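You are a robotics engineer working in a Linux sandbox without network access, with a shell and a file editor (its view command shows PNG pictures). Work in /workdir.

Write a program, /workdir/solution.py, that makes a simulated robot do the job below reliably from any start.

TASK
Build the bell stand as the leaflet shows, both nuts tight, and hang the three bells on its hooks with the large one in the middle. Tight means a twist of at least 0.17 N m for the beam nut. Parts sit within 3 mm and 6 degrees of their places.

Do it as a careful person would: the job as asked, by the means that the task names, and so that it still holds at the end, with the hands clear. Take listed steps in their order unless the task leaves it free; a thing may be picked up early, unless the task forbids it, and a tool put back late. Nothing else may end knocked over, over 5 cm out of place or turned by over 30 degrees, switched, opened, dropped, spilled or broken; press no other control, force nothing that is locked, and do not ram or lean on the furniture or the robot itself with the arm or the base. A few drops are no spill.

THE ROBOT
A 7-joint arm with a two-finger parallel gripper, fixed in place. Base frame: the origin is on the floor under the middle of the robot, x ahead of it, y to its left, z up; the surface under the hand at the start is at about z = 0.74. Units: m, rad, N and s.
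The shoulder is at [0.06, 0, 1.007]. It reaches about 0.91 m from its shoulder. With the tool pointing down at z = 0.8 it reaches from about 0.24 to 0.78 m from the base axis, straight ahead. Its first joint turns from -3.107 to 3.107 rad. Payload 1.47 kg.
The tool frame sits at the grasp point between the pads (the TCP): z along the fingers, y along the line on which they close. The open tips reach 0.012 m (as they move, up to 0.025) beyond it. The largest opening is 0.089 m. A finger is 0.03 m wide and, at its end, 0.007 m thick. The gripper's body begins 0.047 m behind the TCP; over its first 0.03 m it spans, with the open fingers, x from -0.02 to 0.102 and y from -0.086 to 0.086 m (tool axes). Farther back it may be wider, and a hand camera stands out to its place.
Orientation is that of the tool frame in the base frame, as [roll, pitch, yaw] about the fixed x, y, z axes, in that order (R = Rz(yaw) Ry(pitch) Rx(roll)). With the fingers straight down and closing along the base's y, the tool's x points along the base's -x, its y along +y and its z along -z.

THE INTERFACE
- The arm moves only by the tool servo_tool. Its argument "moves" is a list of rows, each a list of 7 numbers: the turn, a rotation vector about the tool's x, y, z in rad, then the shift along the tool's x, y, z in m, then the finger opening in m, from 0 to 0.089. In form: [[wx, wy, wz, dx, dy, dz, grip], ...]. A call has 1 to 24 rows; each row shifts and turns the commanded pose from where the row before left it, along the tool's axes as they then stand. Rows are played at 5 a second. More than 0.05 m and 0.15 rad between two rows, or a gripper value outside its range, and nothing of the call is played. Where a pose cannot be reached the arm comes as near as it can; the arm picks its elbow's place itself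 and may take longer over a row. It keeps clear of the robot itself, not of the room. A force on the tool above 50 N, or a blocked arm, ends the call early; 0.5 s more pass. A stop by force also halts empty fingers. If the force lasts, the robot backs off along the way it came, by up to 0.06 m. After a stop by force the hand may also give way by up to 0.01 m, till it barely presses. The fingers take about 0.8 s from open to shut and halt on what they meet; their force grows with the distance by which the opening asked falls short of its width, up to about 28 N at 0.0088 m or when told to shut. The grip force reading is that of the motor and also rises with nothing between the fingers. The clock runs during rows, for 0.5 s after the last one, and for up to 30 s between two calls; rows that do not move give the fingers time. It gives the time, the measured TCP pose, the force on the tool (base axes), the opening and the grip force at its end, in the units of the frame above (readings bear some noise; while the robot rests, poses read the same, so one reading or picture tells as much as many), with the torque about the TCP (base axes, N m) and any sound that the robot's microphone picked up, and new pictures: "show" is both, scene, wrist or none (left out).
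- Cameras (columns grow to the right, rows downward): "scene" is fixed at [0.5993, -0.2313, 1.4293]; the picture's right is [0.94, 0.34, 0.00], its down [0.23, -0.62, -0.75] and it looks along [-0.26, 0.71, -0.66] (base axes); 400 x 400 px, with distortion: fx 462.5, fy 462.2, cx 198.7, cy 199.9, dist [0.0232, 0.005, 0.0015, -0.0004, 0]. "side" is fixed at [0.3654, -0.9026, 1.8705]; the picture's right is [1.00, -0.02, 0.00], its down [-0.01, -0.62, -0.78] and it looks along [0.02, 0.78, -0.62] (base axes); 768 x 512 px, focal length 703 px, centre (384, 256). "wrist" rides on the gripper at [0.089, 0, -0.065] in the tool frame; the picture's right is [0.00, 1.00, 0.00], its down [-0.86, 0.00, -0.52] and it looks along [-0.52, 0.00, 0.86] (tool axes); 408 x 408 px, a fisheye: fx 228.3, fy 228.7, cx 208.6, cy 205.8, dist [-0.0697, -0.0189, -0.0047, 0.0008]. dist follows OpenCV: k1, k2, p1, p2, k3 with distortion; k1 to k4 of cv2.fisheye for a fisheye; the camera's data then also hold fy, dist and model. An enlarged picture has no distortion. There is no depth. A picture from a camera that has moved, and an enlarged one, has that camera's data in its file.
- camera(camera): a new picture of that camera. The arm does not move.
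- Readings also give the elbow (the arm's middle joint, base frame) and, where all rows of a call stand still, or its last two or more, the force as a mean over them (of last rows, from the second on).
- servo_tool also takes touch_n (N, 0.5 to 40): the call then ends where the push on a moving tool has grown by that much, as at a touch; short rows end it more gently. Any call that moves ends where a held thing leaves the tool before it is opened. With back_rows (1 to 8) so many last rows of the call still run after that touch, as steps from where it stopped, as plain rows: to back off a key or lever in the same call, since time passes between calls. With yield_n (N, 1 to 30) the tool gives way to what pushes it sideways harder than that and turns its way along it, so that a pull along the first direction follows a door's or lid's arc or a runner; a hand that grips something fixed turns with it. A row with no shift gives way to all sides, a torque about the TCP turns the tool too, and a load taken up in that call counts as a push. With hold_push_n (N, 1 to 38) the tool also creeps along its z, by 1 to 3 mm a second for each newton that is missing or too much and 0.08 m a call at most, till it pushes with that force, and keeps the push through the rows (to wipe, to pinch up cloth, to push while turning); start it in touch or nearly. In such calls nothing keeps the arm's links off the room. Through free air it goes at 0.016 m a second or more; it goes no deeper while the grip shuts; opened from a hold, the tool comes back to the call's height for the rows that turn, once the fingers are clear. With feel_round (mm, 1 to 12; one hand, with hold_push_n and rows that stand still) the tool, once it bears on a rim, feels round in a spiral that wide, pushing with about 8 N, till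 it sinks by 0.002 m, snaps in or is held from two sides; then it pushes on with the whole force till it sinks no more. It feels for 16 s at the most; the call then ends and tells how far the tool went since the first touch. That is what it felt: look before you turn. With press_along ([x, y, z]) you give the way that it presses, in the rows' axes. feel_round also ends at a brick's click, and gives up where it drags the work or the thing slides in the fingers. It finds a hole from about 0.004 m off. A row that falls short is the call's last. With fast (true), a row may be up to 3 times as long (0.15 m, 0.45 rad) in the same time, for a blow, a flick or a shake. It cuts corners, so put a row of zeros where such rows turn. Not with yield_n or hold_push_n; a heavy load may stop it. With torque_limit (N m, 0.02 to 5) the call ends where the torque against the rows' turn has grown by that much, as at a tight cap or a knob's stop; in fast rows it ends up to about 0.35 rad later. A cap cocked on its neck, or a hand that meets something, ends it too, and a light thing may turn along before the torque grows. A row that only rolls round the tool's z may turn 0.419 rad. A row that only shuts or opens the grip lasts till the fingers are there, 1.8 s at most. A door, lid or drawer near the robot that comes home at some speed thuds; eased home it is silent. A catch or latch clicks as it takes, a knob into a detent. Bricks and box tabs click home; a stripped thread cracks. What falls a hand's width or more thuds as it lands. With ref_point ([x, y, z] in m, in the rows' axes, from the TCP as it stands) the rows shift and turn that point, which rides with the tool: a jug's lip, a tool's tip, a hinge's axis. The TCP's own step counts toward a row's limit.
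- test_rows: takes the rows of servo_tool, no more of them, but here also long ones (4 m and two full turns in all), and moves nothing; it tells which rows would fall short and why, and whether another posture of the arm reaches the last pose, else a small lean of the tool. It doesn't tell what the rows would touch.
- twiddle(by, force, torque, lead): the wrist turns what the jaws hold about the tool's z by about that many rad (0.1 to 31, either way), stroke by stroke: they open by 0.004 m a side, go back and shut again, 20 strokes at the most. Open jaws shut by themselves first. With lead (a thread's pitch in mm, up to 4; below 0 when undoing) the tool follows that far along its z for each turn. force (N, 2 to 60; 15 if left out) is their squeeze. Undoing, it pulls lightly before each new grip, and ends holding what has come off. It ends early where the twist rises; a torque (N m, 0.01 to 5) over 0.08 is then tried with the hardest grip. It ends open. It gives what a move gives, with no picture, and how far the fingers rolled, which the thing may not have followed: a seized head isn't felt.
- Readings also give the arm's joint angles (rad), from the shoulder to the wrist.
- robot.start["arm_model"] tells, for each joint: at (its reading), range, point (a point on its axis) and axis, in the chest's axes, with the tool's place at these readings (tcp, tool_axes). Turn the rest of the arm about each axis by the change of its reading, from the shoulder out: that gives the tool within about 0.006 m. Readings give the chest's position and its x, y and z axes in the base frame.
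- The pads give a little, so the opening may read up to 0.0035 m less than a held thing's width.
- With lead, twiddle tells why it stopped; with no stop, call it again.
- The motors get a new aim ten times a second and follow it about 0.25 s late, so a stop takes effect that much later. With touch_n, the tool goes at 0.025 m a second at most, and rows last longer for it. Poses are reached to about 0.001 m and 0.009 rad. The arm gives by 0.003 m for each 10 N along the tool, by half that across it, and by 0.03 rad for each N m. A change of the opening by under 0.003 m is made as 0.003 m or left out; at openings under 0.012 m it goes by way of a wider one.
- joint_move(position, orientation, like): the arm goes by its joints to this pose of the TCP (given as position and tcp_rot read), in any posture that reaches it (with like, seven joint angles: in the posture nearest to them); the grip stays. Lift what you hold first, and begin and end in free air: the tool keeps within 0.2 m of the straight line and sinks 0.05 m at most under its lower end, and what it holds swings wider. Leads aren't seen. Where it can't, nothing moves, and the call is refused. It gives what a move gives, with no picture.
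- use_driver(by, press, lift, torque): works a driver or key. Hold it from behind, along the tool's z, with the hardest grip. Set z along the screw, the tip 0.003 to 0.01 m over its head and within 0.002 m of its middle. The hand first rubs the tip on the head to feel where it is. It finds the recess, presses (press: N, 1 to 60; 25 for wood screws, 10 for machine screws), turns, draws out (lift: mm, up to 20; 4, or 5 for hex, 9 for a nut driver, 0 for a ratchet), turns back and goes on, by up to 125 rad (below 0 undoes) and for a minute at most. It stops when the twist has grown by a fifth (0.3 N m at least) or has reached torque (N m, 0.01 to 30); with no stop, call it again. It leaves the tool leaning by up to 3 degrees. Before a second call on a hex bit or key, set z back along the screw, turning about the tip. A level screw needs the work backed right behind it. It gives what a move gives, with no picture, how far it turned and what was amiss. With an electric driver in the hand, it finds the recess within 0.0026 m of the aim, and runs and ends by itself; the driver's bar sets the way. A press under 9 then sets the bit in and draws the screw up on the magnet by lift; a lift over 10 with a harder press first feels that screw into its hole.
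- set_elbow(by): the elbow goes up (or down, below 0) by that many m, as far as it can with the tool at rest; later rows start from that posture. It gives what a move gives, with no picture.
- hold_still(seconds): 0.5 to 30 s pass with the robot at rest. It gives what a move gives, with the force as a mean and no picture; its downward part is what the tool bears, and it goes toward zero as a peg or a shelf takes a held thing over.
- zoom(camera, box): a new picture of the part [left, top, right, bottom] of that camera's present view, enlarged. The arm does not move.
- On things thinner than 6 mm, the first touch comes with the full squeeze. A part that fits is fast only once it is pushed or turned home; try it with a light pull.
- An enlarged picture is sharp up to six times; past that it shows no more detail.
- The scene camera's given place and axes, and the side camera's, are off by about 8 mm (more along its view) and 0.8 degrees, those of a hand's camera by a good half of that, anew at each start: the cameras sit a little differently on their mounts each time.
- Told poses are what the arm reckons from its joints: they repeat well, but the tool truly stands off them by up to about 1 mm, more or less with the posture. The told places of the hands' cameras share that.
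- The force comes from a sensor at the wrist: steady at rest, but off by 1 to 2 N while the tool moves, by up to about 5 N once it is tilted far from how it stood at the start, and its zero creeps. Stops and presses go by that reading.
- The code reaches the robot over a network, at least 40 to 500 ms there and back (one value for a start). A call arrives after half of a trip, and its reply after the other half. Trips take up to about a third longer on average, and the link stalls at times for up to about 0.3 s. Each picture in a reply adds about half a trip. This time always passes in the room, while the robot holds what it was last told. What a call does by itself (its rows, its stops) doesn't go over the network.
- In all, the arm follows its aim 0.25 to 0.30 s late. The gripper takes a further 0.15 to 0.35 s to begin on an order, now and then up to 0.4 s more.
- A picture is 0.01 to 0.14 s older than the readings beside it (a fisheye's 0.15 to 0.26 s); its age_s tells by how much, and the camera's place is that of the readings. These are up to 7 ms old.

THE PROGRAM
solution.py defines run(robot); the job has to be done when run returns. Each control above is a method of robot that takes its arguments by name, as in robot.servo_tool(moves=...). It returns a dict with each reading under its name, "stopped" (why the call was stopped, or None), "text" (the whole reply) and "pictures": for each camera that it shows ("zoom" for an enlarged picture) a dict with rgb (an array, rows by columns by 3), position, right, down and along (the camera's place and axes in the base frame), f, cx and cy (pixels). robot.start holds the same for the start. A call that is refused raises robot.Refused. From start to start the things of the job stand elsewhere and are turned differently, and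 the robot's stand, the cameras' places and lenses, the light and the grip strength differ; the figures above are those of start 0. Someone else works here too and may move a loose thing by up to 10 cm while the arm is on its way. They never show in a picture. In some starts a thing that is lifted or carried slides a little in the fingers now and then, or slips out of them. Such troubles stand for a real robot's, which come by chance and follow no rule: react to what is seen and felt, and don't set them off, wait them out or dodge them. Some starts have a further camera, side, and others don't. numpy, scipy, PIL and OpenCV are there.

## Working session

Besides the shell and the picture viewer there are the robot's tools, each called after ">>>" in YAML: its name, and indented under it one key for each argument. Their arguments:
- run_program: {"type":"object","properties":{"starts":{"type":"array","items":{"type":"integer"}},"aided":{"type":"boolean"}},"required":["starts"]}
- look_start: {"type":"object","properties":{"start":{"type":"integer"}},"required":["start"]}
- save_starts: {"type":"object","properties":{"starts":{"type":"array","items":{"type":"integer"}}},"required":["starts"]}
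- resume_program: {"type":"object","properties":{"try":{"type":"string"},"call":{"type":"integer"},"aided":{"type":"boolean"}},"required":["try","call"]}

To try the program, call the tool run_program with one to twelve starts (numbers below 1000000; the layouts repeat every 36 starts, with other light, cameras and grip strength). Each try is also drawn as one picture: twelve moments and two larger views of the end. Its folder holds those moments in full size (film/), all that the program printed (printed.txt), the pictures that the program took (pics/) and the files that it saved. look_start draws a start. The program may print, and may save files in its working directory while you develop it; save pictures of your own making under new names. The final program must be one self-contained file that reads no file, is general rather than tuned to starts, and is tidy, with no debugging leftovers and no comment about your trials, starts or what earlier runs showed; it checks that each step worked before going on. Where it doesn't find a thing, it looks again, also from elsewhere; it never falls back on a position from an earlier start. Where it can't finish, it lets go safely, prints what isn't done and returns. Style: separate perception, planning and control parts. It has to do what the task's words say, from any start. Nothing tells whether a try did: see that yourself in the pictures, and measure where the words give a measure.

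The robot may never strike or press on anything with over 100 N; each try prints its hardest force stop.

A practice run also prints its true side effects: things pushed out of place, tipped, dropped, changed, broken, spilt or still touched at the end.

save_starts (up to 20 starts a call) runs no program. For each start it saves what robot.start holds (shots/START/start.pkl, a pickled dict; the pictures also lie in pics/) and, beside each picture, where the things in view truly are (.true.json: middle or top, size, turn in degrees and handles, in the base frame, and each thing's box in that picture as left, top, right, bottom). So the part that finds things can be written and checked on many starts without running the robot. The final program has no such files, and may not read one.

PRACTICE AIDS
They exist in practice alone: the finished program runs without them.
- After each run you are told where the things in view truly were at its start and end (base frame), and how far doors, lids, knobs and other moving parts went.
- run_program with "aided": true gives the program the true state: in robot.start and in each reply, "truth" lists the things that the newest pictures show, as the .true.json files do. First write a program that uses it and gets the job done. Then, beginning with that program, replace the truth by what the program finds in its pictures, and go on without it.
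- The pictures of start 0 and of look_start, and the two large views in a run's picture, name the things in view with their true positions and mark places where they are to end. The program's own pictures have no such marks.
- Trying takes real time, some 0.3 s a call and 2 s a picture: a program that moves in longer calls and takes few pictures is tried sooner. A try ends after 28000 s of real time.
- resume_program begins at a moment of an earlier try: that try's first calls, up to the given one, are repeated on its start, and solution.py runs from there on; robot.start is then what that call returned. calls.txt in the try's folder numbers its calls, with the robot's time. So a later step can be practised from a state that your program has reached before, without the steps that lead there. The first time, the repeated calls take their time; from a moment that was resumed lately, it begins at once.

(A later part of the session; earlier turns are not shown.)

```bash
cd /workdir; ls; wc -l src/*.py; ls runs | tail -20
```

```text
exp
pics
runs
shots
solution.py
src
start0
tmp
tools
   122 src/10_head.py
   471 src/20_models.py
   780 src/30_perception.py
   663 src/40_planning.py
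   119 src/50_control.py
   552 src/60_job.py
   148 src/90_dev.py
  2855 total
040_start127
040_start128
040_start129
040_start130
040_start131
040_start132
040_start133
041_start26
041_start27
041_start28
041_start29
041_start30
041_start31
041_start32
041_start33
041_start34
041_start35
042_start33
042_start34
042_start35
```

```bash
cd /workdir; cat src/10_head.py src/20_models.py
```

```text
"""Build the brass bell stand and hang its three bells.

The program has five parts:
  models      the shapes of the parts, the leaflet and the hand, and the arm's kinematics
  perception  finds the parts in the hand camera's pictures and calibrates camera and arm
  planning    chooses grasps, places and paths that are in reach and clear
  control     moves the arm and the fingers
  job         the leaflet's steps, each checked before the next one begins

Poses are 4 x 4 matrices in the base frame. Units are m, rad and N unless marked as mm.
"""
import contextlib
import functools
import itertools
from collections import deque, namedtuple

import cv2
import numpy as np
from scipy.ndimage import maximum_filter1d
from scipy.optimize import least_squares
from scipy.spatial import ConvexHull, cKDTree
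from scipy.spatial.transform import Rotation

MM = 1e-3
DEG = np.pi / 180
X, Y, Z = np.eye(3)


class Trouble(Exception):
    """A step did not work out; it may be tried again."""


class NoWay(Trouble):
    """The arm cannot get to a pose; nothing has moved."""


class NotFound(Trouble):
    """A whole search was in vain."""


def frame(rotation=None, origin=(0, 0, 0)):
    pose = np.eye(4)
    if rotation is not None:
        pose[:3, :3] = rotation
    pose[:3, 3] = origin
    return pose


def shift(offset):
    return frame(None, offset)


def spin(rotvec, about=(0, 0, 0)):
    """The turn by a rotation vector about a point."""
    rotation = Rotation.from_rotvec(rotvec).as_matrix()
    return frame(rotation, about - rotation @ about)


def inverse(pose):
    return frame(pose[:3, :3].T, -pose[:3, :3].T @ pose[:3, 3])


def apply(pose, points):
    return np.asarray(points) @ pose[:3, :3].T + pose[:3, 3]


def unit(vector):
    return vector / np.linalg.norm(vector)


def heading(angle):
    return np.array([np.cos(angle), np.sin(angle), 0.0])


def azimuth(vector):
    return np.arctan2(vector[1], vector[0])


def wrap(angle):
    return (angle + np.pi) % (2 * np.pi) - np.pi


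def angle_between(a, b):
    return np.arctan2(np.linalg.norm(np.cross(a, b)), a @ b)


def turn_between(a, b):
    """The rotation vector, in base axes, that turns pose a's axes into pose b's."""
    return Rotation.from_matrix(b[:3, :3] @ a[:3, :3].T).as_rotvec()


def tipped(pose, tip):
    """A pose turned about its origin till its z is so far from the vertical."""
    hinge = unit(np.cross(Z, pose[:3, 2]) + 1e-9 * X)
    return spin((tip - angle_between(Z, pose[:3, 2])) * hinge, pose[:3, 3]) @ pose


def near(a, b, distance, angle):
    return (np.linalg.norm(b[:3, 3] - a[:3, 3]) < distance
            and np.linalg.norm(turn_between(a, b)) < angle)


def blend(a, b, share):
    """The pose so far along the straight way from a to b."""
    origin = a[:3, 3]
    return shift(share * (b[:3, 3] - origin)) @ spin(share * turn_between(a, b), origin) @ a


def straight_way(stops, pace, turn):
    """Poses on straight ways from stop to stop, no more than pace and turn apart."""
    yield stops[0]
    for a, b in zip(stops, stops[1:]):
        count = int(max(np.linalg.norm(b[:3, 3] - a[:3, 3]) / pace,
                        np.linalg.norm(turn_between(a, b)) / turn)) + 1
        for k in range(1, count + 1):
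            yield blend(a, b, k / count)


def hand_pose(point, bearing, lean=0.0):
    """The tool at a point, fingers down, its x on a bearing, the fingers then leant toward that."""
    ahead = heading(bearing)
    return frame(np.column_stack([ahead, np.cross(-Z, ahead), -Z]), point) @ spin(lean * Y)
# ======================================================================================
# Models
# ======================================================================================

ROD_OFFSET, ROD_TOP, PLATE_TOP, BLOCK_TOP = 95 * MM, 146 * MM, 12 * MM, 24 * MM
PLATE_HALVES = np.array([118, 39]) * MM
PILLAR_HEIGHT, BEAM_HEIGHT = 104 * MM, 10 * MM
HOOK_SPACING = 55 * MM
THREAD, PITCH = 6.3 * MM, 1 * MM  # how far a nut runs down its rod, and how far in a turn
RING_RADIUS, WIRE_RADIUS = 10.9 * MM, 2 * MM
RING_HEIGHT = {"small bell": 47.3 * MM, "large bell": 57.9 * MM}
BELLS = tuple(RING_HEIGHT)
KIT = {"base": 1, "pillar": 2, "beam": 1, "nut": 2, "small bell": 2, "large bell": 1}


def lathe(profile, x=0.0, sides=32):
    """Convex slices of a turned part with a (radius, height) profile."""
    a = np.linspace(0, 2 * np.pi, sides, endpoint=False)
    rings = [np.column_stack([x + r * np.cos(a), r * np.sin(a), np.full(sides, z)])
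             for r, z in profile]
    return [np.vstack(pair) for pair in zip(rings, rings[1:])]


def slab(half_x, half_y, corner, bottom, top, x=0.0):
    """A flat bar with rounded corners."""
    a = np.linspace(0, np.pi / 2, 6)
    arc = np.column_stack([half_x - corner * (1 - np.cos(a)), half_y - corner * (1 - np.sin(a))])
    rim = np.vstack([arc * signs for signs in itertools.product((1, -1), repeat=2)]) + (x, 0)
    return [np.vstack([np.column_stack([rim, np.full(len(rim), z)]) for z in (bottom, top)])]


def wire(path, side, closed=False):
    """Round wire along a path that lies square to the direction side."""
    path = np.array(path, float)
    along = np.roll(path, -1, 0) - np.roll(path, 1, 0) if closed else np.gradient(path, axis=0)
    a = np.linspace(0, 2 * np.pi, 14, endpoint=False)[:, None]
    rings = [p + WIRE_RADIUS / MM * (np.cos(a) * side + np.sin(a) * np.cross(unit(d), side))
             for p, d in zip(path, along)]
    return [np.vstack(pair) for pair in zip(rings, rings[1:] + (rings[:1] if closed else []))]


def ball(centre, radius, count=60):
    k = np.arange(count) + 0.5
    z, a = 1 - 2 * k / count, k * np.pi * (3 - 5 ** 0.5)
    r = np.sqrt(1 - z * z)
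    return [centre + radius * np.column_stack([r * np.cos(a), r * np.sin(a), z])]


def crest(outline):
    """A piece of the beam's crest with an (x, z) outline."""
    return [np.array([(x, y, z) for x, z in outline for y in (-2.1, 2.1)])]


def base_pieces():
    """Of the plate only the top is modelled: its dark sides do not show against the table."""
    pieces = slab(*PLATE_HALVES / MM, 10, PLATE_TOP / MM - 0.2, PLATE_TOP / MM)
    pieces += lathe([(28, 12), (28, 13.5), (4, 20)])
    for x in (-ROD_OFFSET / MM, ROD_OFFSET / MM):
        pieces += slab(14, 14, 0.5, PLATE_TOP / MM, BLOCK_TOP / MM, x)
        pieces += lathe([(2.9, z) for z in np.linspace(24, 144.5, 5)] + [(1.8, 146)], x, 16)
    return pieces


def beam_pieces():
    pieces = [piece for x in (-73, 0, 73) for piece in slab(37, 8.9, 6.2, 0, 9.7, x)]
    pieces += slab(80, 8.9, 0.1, 0, 9.7) + crest([(-7.2, 34.3), (7.2, 34.3), (0, 43.9)])
    a = np.linspace(0, np.pi, 13)
    for x, z, r in [(0, 21, 15), (22, 12.9, 11), (38, 12.5, 8.3), (49.7, 11.5, 6.7)]:
        for centre in {x, -x}:
            arc = list(zip(centre + r * np.cos(a), z + r * np.sin(a)))
            pieces += crest(arc + [(centre - r, 9.7), (centre + r, 9.7)])
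    hook = [(-9, 6.5), (-23.2, 2.9), (-31, 2.8), (-35.7, 5.7), (-38.5, 7.9)]
    for x in (-HOOK_SPACING / MM, 0, HOOK_SPACING / MM):
        pieces += wire([(x, y, z) for y, z in hook], X) + ball(np.array([x, *hook[-1]]), 2.7)
    return pieces


def bell(profile, kind):
    a = np.linspace(0, 2 * np.pi, 24, endpoint=False)
    ring = RING_RADIUS * np.column_stack([np.cos(a), 0 * a, np.sin(a)]) + RING_HEIGHT[kind] * Z
    rests = [(0, 0, 180, 15), (106, 90, 360, 15), (105, 45, 360, 15), (105, -45, 360, 15),
             (100, 0, 360, 15)]
    leans = [(tip, 45, 360, 20) for tip in (20, 45, 80, 125)]
    return Shape(lathe(profile), rests, leans, wire(ring / MM, Y, closed=True))


def surface_points(pieces, spacing=3.5 * MM):
    """Evenly spread points on a set of convex pieces."""
    points = []
    for piece in pieces:
        triangles = piece[ConvexHull(piece).simplices]
        steps = np.ceil(np.linalg.norm(np.ptp(triangles, axis=1), axis=1) / spacing).astype(int)
        for n in np.unique(steps):
            mix = np.array([(i, j, n - i - j) for i in range(n + 1) for j in range(n + 1 - i)]) / n
            points.append((mix @ triangles[steps == n]).reshape(-1, 3))
    points = np.vstack(points)
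    outermost_first = points[np.argsort(-np.linalg.norm(points - points.mean(0), axis=1))]
    cells = np.round(outermost_first / spacing).astype(int)
    return outermost_first[np.unique(cells, axis=0, return_index=True)[1]]


class Shape:
    """A part as a union of convex pieces (in mm), with z up when it stands.

    rests lists the ways it can lie on a table: (tip angle about y, roll about its own z
    before that, the turn about the vertical after which it looks the same, search step);
    leans are those in which it needs a prop. The pieces of its head also show in front of its
    body. Flat upright sides mirror the dark table: those below the height skirt are left out
    of the pieces, and the rim of those that end at the height faint is not looked for.
    """

    def __init__(self, body, rests, leans=(), head=(), skirt=-1.0, faint=-1.0, points=None):
        pieces = self.pieces = [*body, *head]
        self.vertices, self.skirt, self.faint = np.vstack(pieces) * MM, skirt, faint
        ends = np.cumsum([0] + [len(piece) for piece in pieces])
        self.spans, self.head_start = list(zip(ends, ends[1:])), ends[len(body)]
        self.points = surface_points([piece * MM for piece in pieces]) if points is None else points
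        self.centre = (self.vertices.min(0) + self.vertices.max(0)) / 2
        self.radius = np.linalg.norm(self.vertices - self.centre, axis=1).max()
        self.turned, self.tips = rests[0][2] == 1, [rest[0] * DEG for rest in rests]
        self.rests, self.leans = (list(self.poses(ways)) for ways in (rests, leans))

    def encloses(self, points, depth):
        """Whether any of some points lies so deep inside the shape."""
        points = points[np.linalg.norm(points - self.centre, axis=1) < self.radius]
        return any((Solid(piece * MM).distance(points) < -depth).any() for piece in self.pieces)

    def poses(self, ways):
        for tip, roll, period, step in ways:
            pose = spin(tip * DEG * Y) @ spin(roll * DEG * Z)
            drop = apply(pose, self.vertices)[:, 2].min() if tip else 0.0
            pose = shift(-apply(pose, self.centre) * (1, 1, 0) - drop * Z) @ pose
            yield from (spin(a * DEG * Z) @ pose for a in range(0, period, step))


SHAPES = {
    "base": Shape(base_pieces(), [(0, 0, 180, 4)], skirt=PLATE_TOP + 0.1 * MM),
    "beam": Shape(beam_pieces(), [(0, 0, 360, 4), (90, -90, 360, 5), (138, 90, 360, 5)], faint=0.0),
    "pillar": Shape(lathe([(13.5, 0), (13.5, 5), (9, 9), (9.5, 11), (6.8, 15), (10.4, 24),
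                           (10.4, 54), (6.7, 84.5), (8.9, 90), (6.4, 93.3), (9.5, 99.6), (9.5, 104)]),
                    [(0, 0, 1, 1), (92.3, 0, 360, 8)],
                    [(14, 0, 360, 45), (28, 0, 360, 20), (50, 0, 360, 12), (72, 0, 360, 10)]),
    "nut": Shape(lathe([(9, 0), (9, 3), (12.5, 5.3), (12.3, 17), (8.9, 20.4), (4.3, 23.9)]),
                 [(0, 0, 1, 1), (92, 0, 360, 12), (123, 0, 360, 12), (57, 0, 360, 15)],
                 [(28, 0, 360, 30), (150, 0, 360, 30)],
                 lathe([(4.3, 23.9), (4.8, 28.3), (0.5, 34)])),
    "small bell": bell([(20, 0), (20, 3), (16, 6.5), (13.2, 26.3), (11.6, 31), (10.3, 32.8),
                        (5, 35.5)], "small bell"),
    "large bell": bell([(26, 0), (26, 3), (21.3, 8.5), (17.2, 34.1), (14.9, 41), (13, 43.2),
                        (6, 46.1)], "large bell"),
}


class Part:
    """One thing of the kit: loose, held, or in its seat on the stand."""

    def __init__(self, kind, pose, shape=None, members=None):
        self.kind, self.pose, self.shape = kind, pose, shape or SHAPES[kind]
        self.members = members or [self]
        self.seat, self.tight = None, False
        self.examined = False  # whether its pose comes from several sides at once
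        self.corrections = 0  # how often it has been turned in its seat

    @property
    def centre(self):
        return apply(self.pose, self.shape.centre)

    @property
    def points(self):
        return apply(self.pose, self.shape.points)

    @property
    def tip(self):
        return angle_between(Z, self.pose[:3, 2])

    @property
    def upright(self):
        return self.tip < 20 * DEG

    @property
    def lies_plainly(self):
        """Whether it stands, or lies on its side in the usual way."""
        return min(abs(self.tip - tip) for tip in self.shape.tips[:2]) < 5 * DEG

    @property
    def bottom(self):
        """The height at which it rests."""
        return self.pose[2, 3] if self.tip < 2 * DEG else apply(self.pose, self.shape.vertices)[:, 2].min()


class Solid:
    """A convex body, as the planes of its faces."""

    def __init__(self, corners):
        planes = np.unique(ConvexHull(corners).equations.round(6), axis=0)
        self.normals, self.offsets = planes[:, :3], planes[:, 3]

    def distance(self, points):
        """A lower bound of each point's distance from the body."""
        return (points @ self.normals.T + self.offsets).max(-1)

    def hides(self, eye, points):
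        """Whether the body is in the line of sight from the eye to each point."""
        start, rate = self.normals @ eye + self.offsets, (points - eye) @ self.normals.T
        with np.errstate(divide="ignore", invalid="ignore"):
            crossing = -start / rate
        enter = np.where(rate < 0, crossing, 0).max(1).clip(0)
        leave = np.where(rate >= 0, crossing, 1).min(1).clip(None, 1)
        return enter < leave


LEAFLET_WIDTH, LEAFLET_DEPTH, LEAFLET_HEIGHT, LEAFLET_LEAN = 0.42, 0.193, 0.265, 0.14


def leaflet_solid(pose, margin=0.0):
    """The propped-up leaflet. Its frame is at the middle of its front edge, x toward the back."""
    side = [(-margin, 0), (LEAFLET_LEAN - margin, LEAFLET_HEIGHT + margin),
            (LEAFLET_DEPTH + margin, LEAFLET_HEIGHT + margin), (LEAFLET_DEPTH + margin, 0)]
    half = LEAFLET_WIDTH / 2 + margin
    return Solid(apply(pose, [(x, y, z) for x, z in side for y in (-half, half)]))


OPEN = 0.089


def fingertip(opening):
    """How far the fingers reach beyond the TCP; their links swing as they close."""
    return np.sqrt(0.055 ** 2 - (0.0355 - (OPEN - opening) / 2) ** 2) - 0.030


def hand_boxes(opening):
    """Boxes round the hand in the tool frame, as (box, low or high corner, axis)."""
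    tip, y = fingertip(opening) / MM, opening / 2 / MM
    finger = [[(-15, y, tip - 37), (15, y + 7, tip)],
              [(-15, y + 2, tip - 37), (15, y + 12.5, tip - 10)],
              [(-16, y + 3, tip - 50), (16, y + 22, tip - 32)],
              [(-16, y + 3, tip - 68), (16, y + 36, tip - 46)],
              [(-8, 30, -88), (8, min(y + 50, 87), tip - 55)]]
    other = [[(x0, -y1, z0), (x1, -y0, z1)] for (x0, y0, z0), (x1, y1, z1) in finger]
    body = [[(-25, -52, -85), (25, 52, -47)], [(-38, -52, -155), (38, 52, -85)],
            [(-56, -18, -120), (-30, 18, -68)]]
    camera = [[(30, -7, -125), (75, 7, -80)], [(64, -18, -98), (112, 18, -50)]]
    return np.array(finger + other + body + camera) * MM


def box_corners(boxes):
    return np.stack([boxes[:, pick, (0, 1, 2)] for pick in itertools.product((0, 1), repeat=3)], 1)


@functools.lru_cache(None)
def hand_points(opening):
    """Points over the hand, with the corners of the fingertips first."""
    corners = box_corners(hand_boxes(opening))
    return np.vstack([corners[0], corners[5], *corners, surface_points(corners, 15 * MM)])


class Arm:
    """The arm's kinematics.

    Postures are planned well within the limits, with the elbow up; on the far left it swings
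    away from the robot's mast.
    """

    LOW = np.array([-2.4, -0.85, -0.1, 0.6, -2.4, -1.2, -2.85])
    HIGH = np.array([1.7, 1.7, 0.6, 3.08, 2.4, 2.5, 2.85])
    EASY_LOW = np.array([-2.0, -0.3, -0.1, 0.95, -1.6, -0.8, -2.1])
    EASY_HIGH = np.array([1.7, 1.4, 0.4, 2.6, 1.6, 2.1, 2.1])

    def __init__(self, start):
        model = start["arm_model"]
        chest = frame(np.array(start["chest axes"]).T, start["chest position"])
        self.rest, self.points = np.array(model["at"]), apply(chest, model["point"])
        self.axes = np.array([unit(chest[:3, :3] @ axis) for axis in model["axis"]])
        axes = Rotation.from_matrix(np.array(model["tool_axes"]).T).as_matrix()
        self.tool = chest @ frame(axes, model["tcp"])
        self.shoulder = self.points[0]
        self.offsets = np.zeros(7)  # how far the joints truly stand off their readings
        self.home = self.solve([hand_pose(self.shoulder + (0.42, 0, 0.12), 0)])[0][0]

    def forward(self, joints):
        """For each row of joint angles the tool's pose, and the joints' points and axes."""
        moved = np.tile(np.eye(4), (len(joints), 1, 1))
        step, points, axes = moved.copy(), [], []
        for point, axis, angles in zip(self.points, self.axes, (joints - self.rest).T):
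            points.append(moved[:, :3, :3] @ point + moved[:, :3, 3])
            axes.append(moved[:, :3, :3] @ axis)
            step[:, :3, :3] = Rotation.from_rotvec(np.outer(angles, axis)).as_matrix()
            step[:, :3, 3] = point - step[:, :3, :3] @ point
            moved = moved @ step
        return moved @ self.tool, np.stack(points, 1), np.stack(axes, 1)

    def amend(self, tool, joints, sign=1):
        """The true pose for a told one near a posture; with sign -1, the told for a true one."""
        told, true = self.forward(np.array([joints, joints + sign * self.offsets]))[0]
        return frame(true[:3, :3] @ told[:3, :3].T @ tool[:3, :3], (tool + true - told)[:3, 3])

    def solve(self, tools):
        """For each tool pose a posture and its strain, which is infinite where there is none."""
        tools = np.asarray(tools).reshape(-1, 4, 4)
        wrists = tools[:, :3, 3] - 0.22 * tools[:, :3, 2] - self.shoulder
        joints = np.tile([0, 0.1, 0, 1.7, 0, 1.1, 0], (len(tools), 1))
        joints[:, 0] = np.arctan2(wrists[:, 1], wrists[:, 0])
        joints[:, 2] = np.maximum(joints[:, 0] - 1.35, 0)
        joints[:, 6] = wrap(joints[:, 0] - np.arctan2(tools[:, 1, 0] + tools[:, 0, 1],
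                                                      tools[:, 0, 0] - tools[:, 1, 1]))
        strain = np.full(len(tools), np.inf)
        active = np.flatnonzero(np.linalg.norm(wrists, axis=1) < 0.76)
        for _ in range(22):
            if not len(active):
                break
            now, points, axes = self.forward(joints[active])
            turn = Rotation.from_matrix(tools[active, :3, :3] @ now[:, :3, :3].swapaxes(1, 2))
            miss = np.hstack([tools[active, :3, 3] - now[:, :3, 3], 0.3 * turn.as_rotvec()])
            slopes = np.dstack([np.cross(axes, now[:, None, :3, 3] - points), 0.3 * axes])
            slopes[:, 2] = 0
            normal = slopes.swapaxes(1, 2) @ slopes + 1e-4 * np.eye(6)
            step = (slopes @ np.linalg.solve(normal, miss[..., None]))[..., 0]
            joints[active] += step / np.maximum(np.abs(step).max(1, keepdims=True) / 0.4, 1)
            done = np.linalg.norm(miss, axis=1) < 0.2 * MM
            if done.any():
                strain[active[done]] = 1e-3 / np.linalg.eigvalsh(normal[done])[:, 0]
            active = active[~done]
        joints[:, 6] = wrap(joints[:, 6])
        within = ((joints > self.LOW) & (joints < self.HIGH)).all(1) & (strain < 3)
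        strain += 3 * np.maximum(self.EASY_LOW - joints, joints - self.EASY_HIGH).clip(0).sum(1)
        return joints, np.where(within, strain, np.inf)

    def home_near(self, joints):
        """A posture high over the table, on the bearing and with about the roll of another."""
        return np.array([joints[0], self.home[1], joints[2], *self.home[3:6], np.clip(joints[6], -2.4, 2.4)])

    def links(self, joints):
        """Centres and radii of spheres round the forearm and the wrist."""
        tools, points, _ = self.forward(joints)
        elbow, wrist, flange = points[:, 3], points[:, 5], points[:, 6]
        centres = [elbow + share * (wrist - elbow) for share in (0.2, 0.4, 0.6, 0.8, 1)]
        centres += [flange + depth * tools[:, :3, 2] for depth in (-0.09, -0.05, -0.01)]
        return np.stack(centres, 1), np.array([0.08, 0.075, 0.07, 0.075, 0.08, 0.058, 0.052, 0.046])


Seat = namedtuple("Seat", "name kind x")
STEPS = [[Seat("first pillar", "pillar", -ROD_OFFSET), Seat("second pillar", "pillar", ROD_OFFSET)],
         [Seat("beam", "beam", 0.0)],
         [Seat("first nut", "nut", -ROD_OFFSET), Seat("second nut", "nut", ROD_OFFSET)],
         [Seat("large bell", "large bell", 0.0), Seat("first small bell", "small bell", -HOOK_SPACING),
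          Seat("second small bell", "small bell", HOOK_SPACING)]]
SEAT_HEIGHT = {"pillar": BLOCK_TOP, "beam": BLOCK_TOP + PILLAR_HEIGHT,
               "nut": BLOCK_TOP + PILLAR_HEIGHT + BEAM_HEIGHT}
RING_PATH = np.array([(0, -88, 8), (0, -37, 8), (0, -27, 3), (0, -27, -3.5)]) * MM  # beam's frame


class Scene:
    """What is known of the table and of the things on it and in the hand."""

    def __init__(self):
        self.table = 0.74
        self.leaflet = self.wall = None  # their poses
        self.ground = None  # a Solid over that part of the table where things have stood
        self.parts = []
        self.held = self.grip = None  # the part in the hand, and its pose in the tool frame
        self.last_seen = {}  # for a kind, where one of it was when it went missing

    def first(self, kind):
        return next((part for part in self.parts if part.kind == kind), None)

    def in_seat(self, seat):
        return next((part for part in self.parts if part.seat == seat), None)

    def stand(self):
        return [part for part in self.parts if part.seat or part.kind == "base"]

    def loose(self):
        return [part for part in self.parts if part not in self.stand() and part is not self.held]

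    def besides(self, part):
        return [other for other in self.parts if other not in part.members]

    def missing(self):
        return [kind for kind in KIT if sum(part.kind == kind for part in self.parts) < KIT[kind]]

    def lose(self, part):
        """Strike a part off the list of those whose places are known."""
        self.parts.remove(part)
        self.last_seen[part.kind] = part.centre

    def open_seats(self):
        """The empty seats of the first step that is not done."""
        steps = ([seat for seat in step if not self.in_seat(seat)] for step in STEPS)
        return next((seats for seats in steps if seats), [])

    def slack_nuts(self):
        return [part for part in self.stand() if part.kind == "nut" and not part.tight]

    def twist(self, bell):
        """How far a hanging bell's ring is turned out of line with the beam."""
        return wrap(2 * (azimuth(bell.pose[:3, 0]) - azimuth(self.first("beam").pose[:3, 0]))) / 2

    def askew_bells(self):
        return [part for part in self.stand()
                if part.kind in BELLS and abs(self.twist(part)) > 2.5 * DEG and part.corrections < 3]

    def undone(self):
        return ([f"tightening the {nut.seat.name}" for nut in self.slack_nuts()]
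                + [f"the {seat.name}" for seat in itertools.chain(*STEPS) if not self.in_seat(seat)])

    def whole_stand(self):
        """The base and all that is built on it, as one part."""
        base, members = self.first("base"), self.stand()
        placed = [(inverse(base.pose) @ part.pose, part.shape) for part in members]
        pieces = [apply(pose, piece * MM) / MM for pose, shape in placed for piece in shape.pieces]
        points = np.vstack([apply(pose, shape.points) for pose, shape in placed])
        shape = Shape(pieces, [(0, 0, 360, 3)], skirt=base.shape.skirt, faint=SEAT_HEIGHT["beam"],
                      points=points)
        return Part("base", base.pose, shape, members)

    def move_base(self, pose):
        """Set the base's pose; what is built on it goes along."""
        change = pose @ inverse(self.first("base").pose)
        for part in self.stand():
            part.pose = change @ part.pose

    def mark_ground(self):
        corners = [(x, y * LEAFLET_WIDTH / 2, 0) for x in (0, LEAFLET_DEPTH) for y in (-1, 1)]
        points = np.vstack([apply(self.leaflet, corners)] + [part.points for part in self.parts])
        self.ground = Solid(np.vstack([points * (1, 1, 0), points * (1, 1, 0) + 2 * Z]))

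    def off_plate(self, points):
        """How far points are outside the base plate's rim, seen from above."""
        return (np.abs(apply(inverse(self.first("base").pose), points)[:, :2]) - PLATE_HALVES).max(1)

    def by_plate(self, part):
        return self.off_plate(part.points).min() < 0.01

    def landing_spots(self, kind, middle, radius):
        """The points round a place on which a thing may have come to rest."""
        steps = np.arange(-radius, radius, 4 * MM)
        spots = np.array([(x, y, self.table) for x in steps for y in steps if np.hypot(x, y) < radius])
        spots += middle * (1, 1, 0)
        spots = spots[leaflet_solid(self.leaflet).distance(spots + 0.01 * Z) > 0]
        if kind != "base":
            spots[:, 2] += PLATE_TOP * np.clip(0.5 - self.off_plate(spots) / 0.02, 0, 1)
        if kind == "nut" and self.first("beam") in self.stand():
            ledge = [(x, 0, BEAM_HEIGHT) for x in np.arange(-110, 110, 3) * MM if abs(x) > 0.06]
            spots = np.vstack([spots, apply(self.first("beam").pose, ledge)])
        return spots

    def settled(self, part):
        """A part's pose, set level and onto the table or the plate where it is nearly so."""
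        level = Part(part.kind, tipped(part.pose, 0) if part.tip < 2.5 * DEG else part.pose, part.shape)
        gap = min((floor - level.bottom for floor in (self.table, self.table + PLATE_TOP)), key=abs)
        return shift(gap * Z) @ level.pose if abs(gap) < 3 * MM else level.pose

    def is_seated(self, pose, seat):
        """Whether a part at a pose is in a seat; a nut may still be high on its thread."""
        misses = apply(pose - self.seat_pose(seat), np.outer([0.5, 1.5], SHAPES[seat.kind].centre * Z))
        if seat.kind == "nut":
            misses[:, 2] -= np.clip(misses[:, 2], 0, THREAD)
        return np.linalg.norm(misses, axis=1).max() < (6 if seat.kind in BELLS else 3.5) * MM

    def seat_pose(self, seat):
        """A part's pose in a seat, but for any turn about its own z."""
        if seat.kind in BELLS:
            ring = RING_PATH[-1] + seat.x * X
            return self.first("beam").pose @ shift(ring - RING_HEIGHT[seat.kind] * Z)
        return self.first("base").pose @ shift([seat.x, 0, SEAT_HEIGHT[seat.kind]])

    def way_in(self, seat):
        """The offsets from a seat through which its part comes in, from free air on."""
        if seat.kind in BELLS:
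            return (RING_PATH - RING_PATH[-1]) @ self.first("beam").pose[:3, :3].T
        return np.outer([ROD_TOP - SEAT_HEIGHT[seat.kind] + 22 * MM, 0], Z)
```

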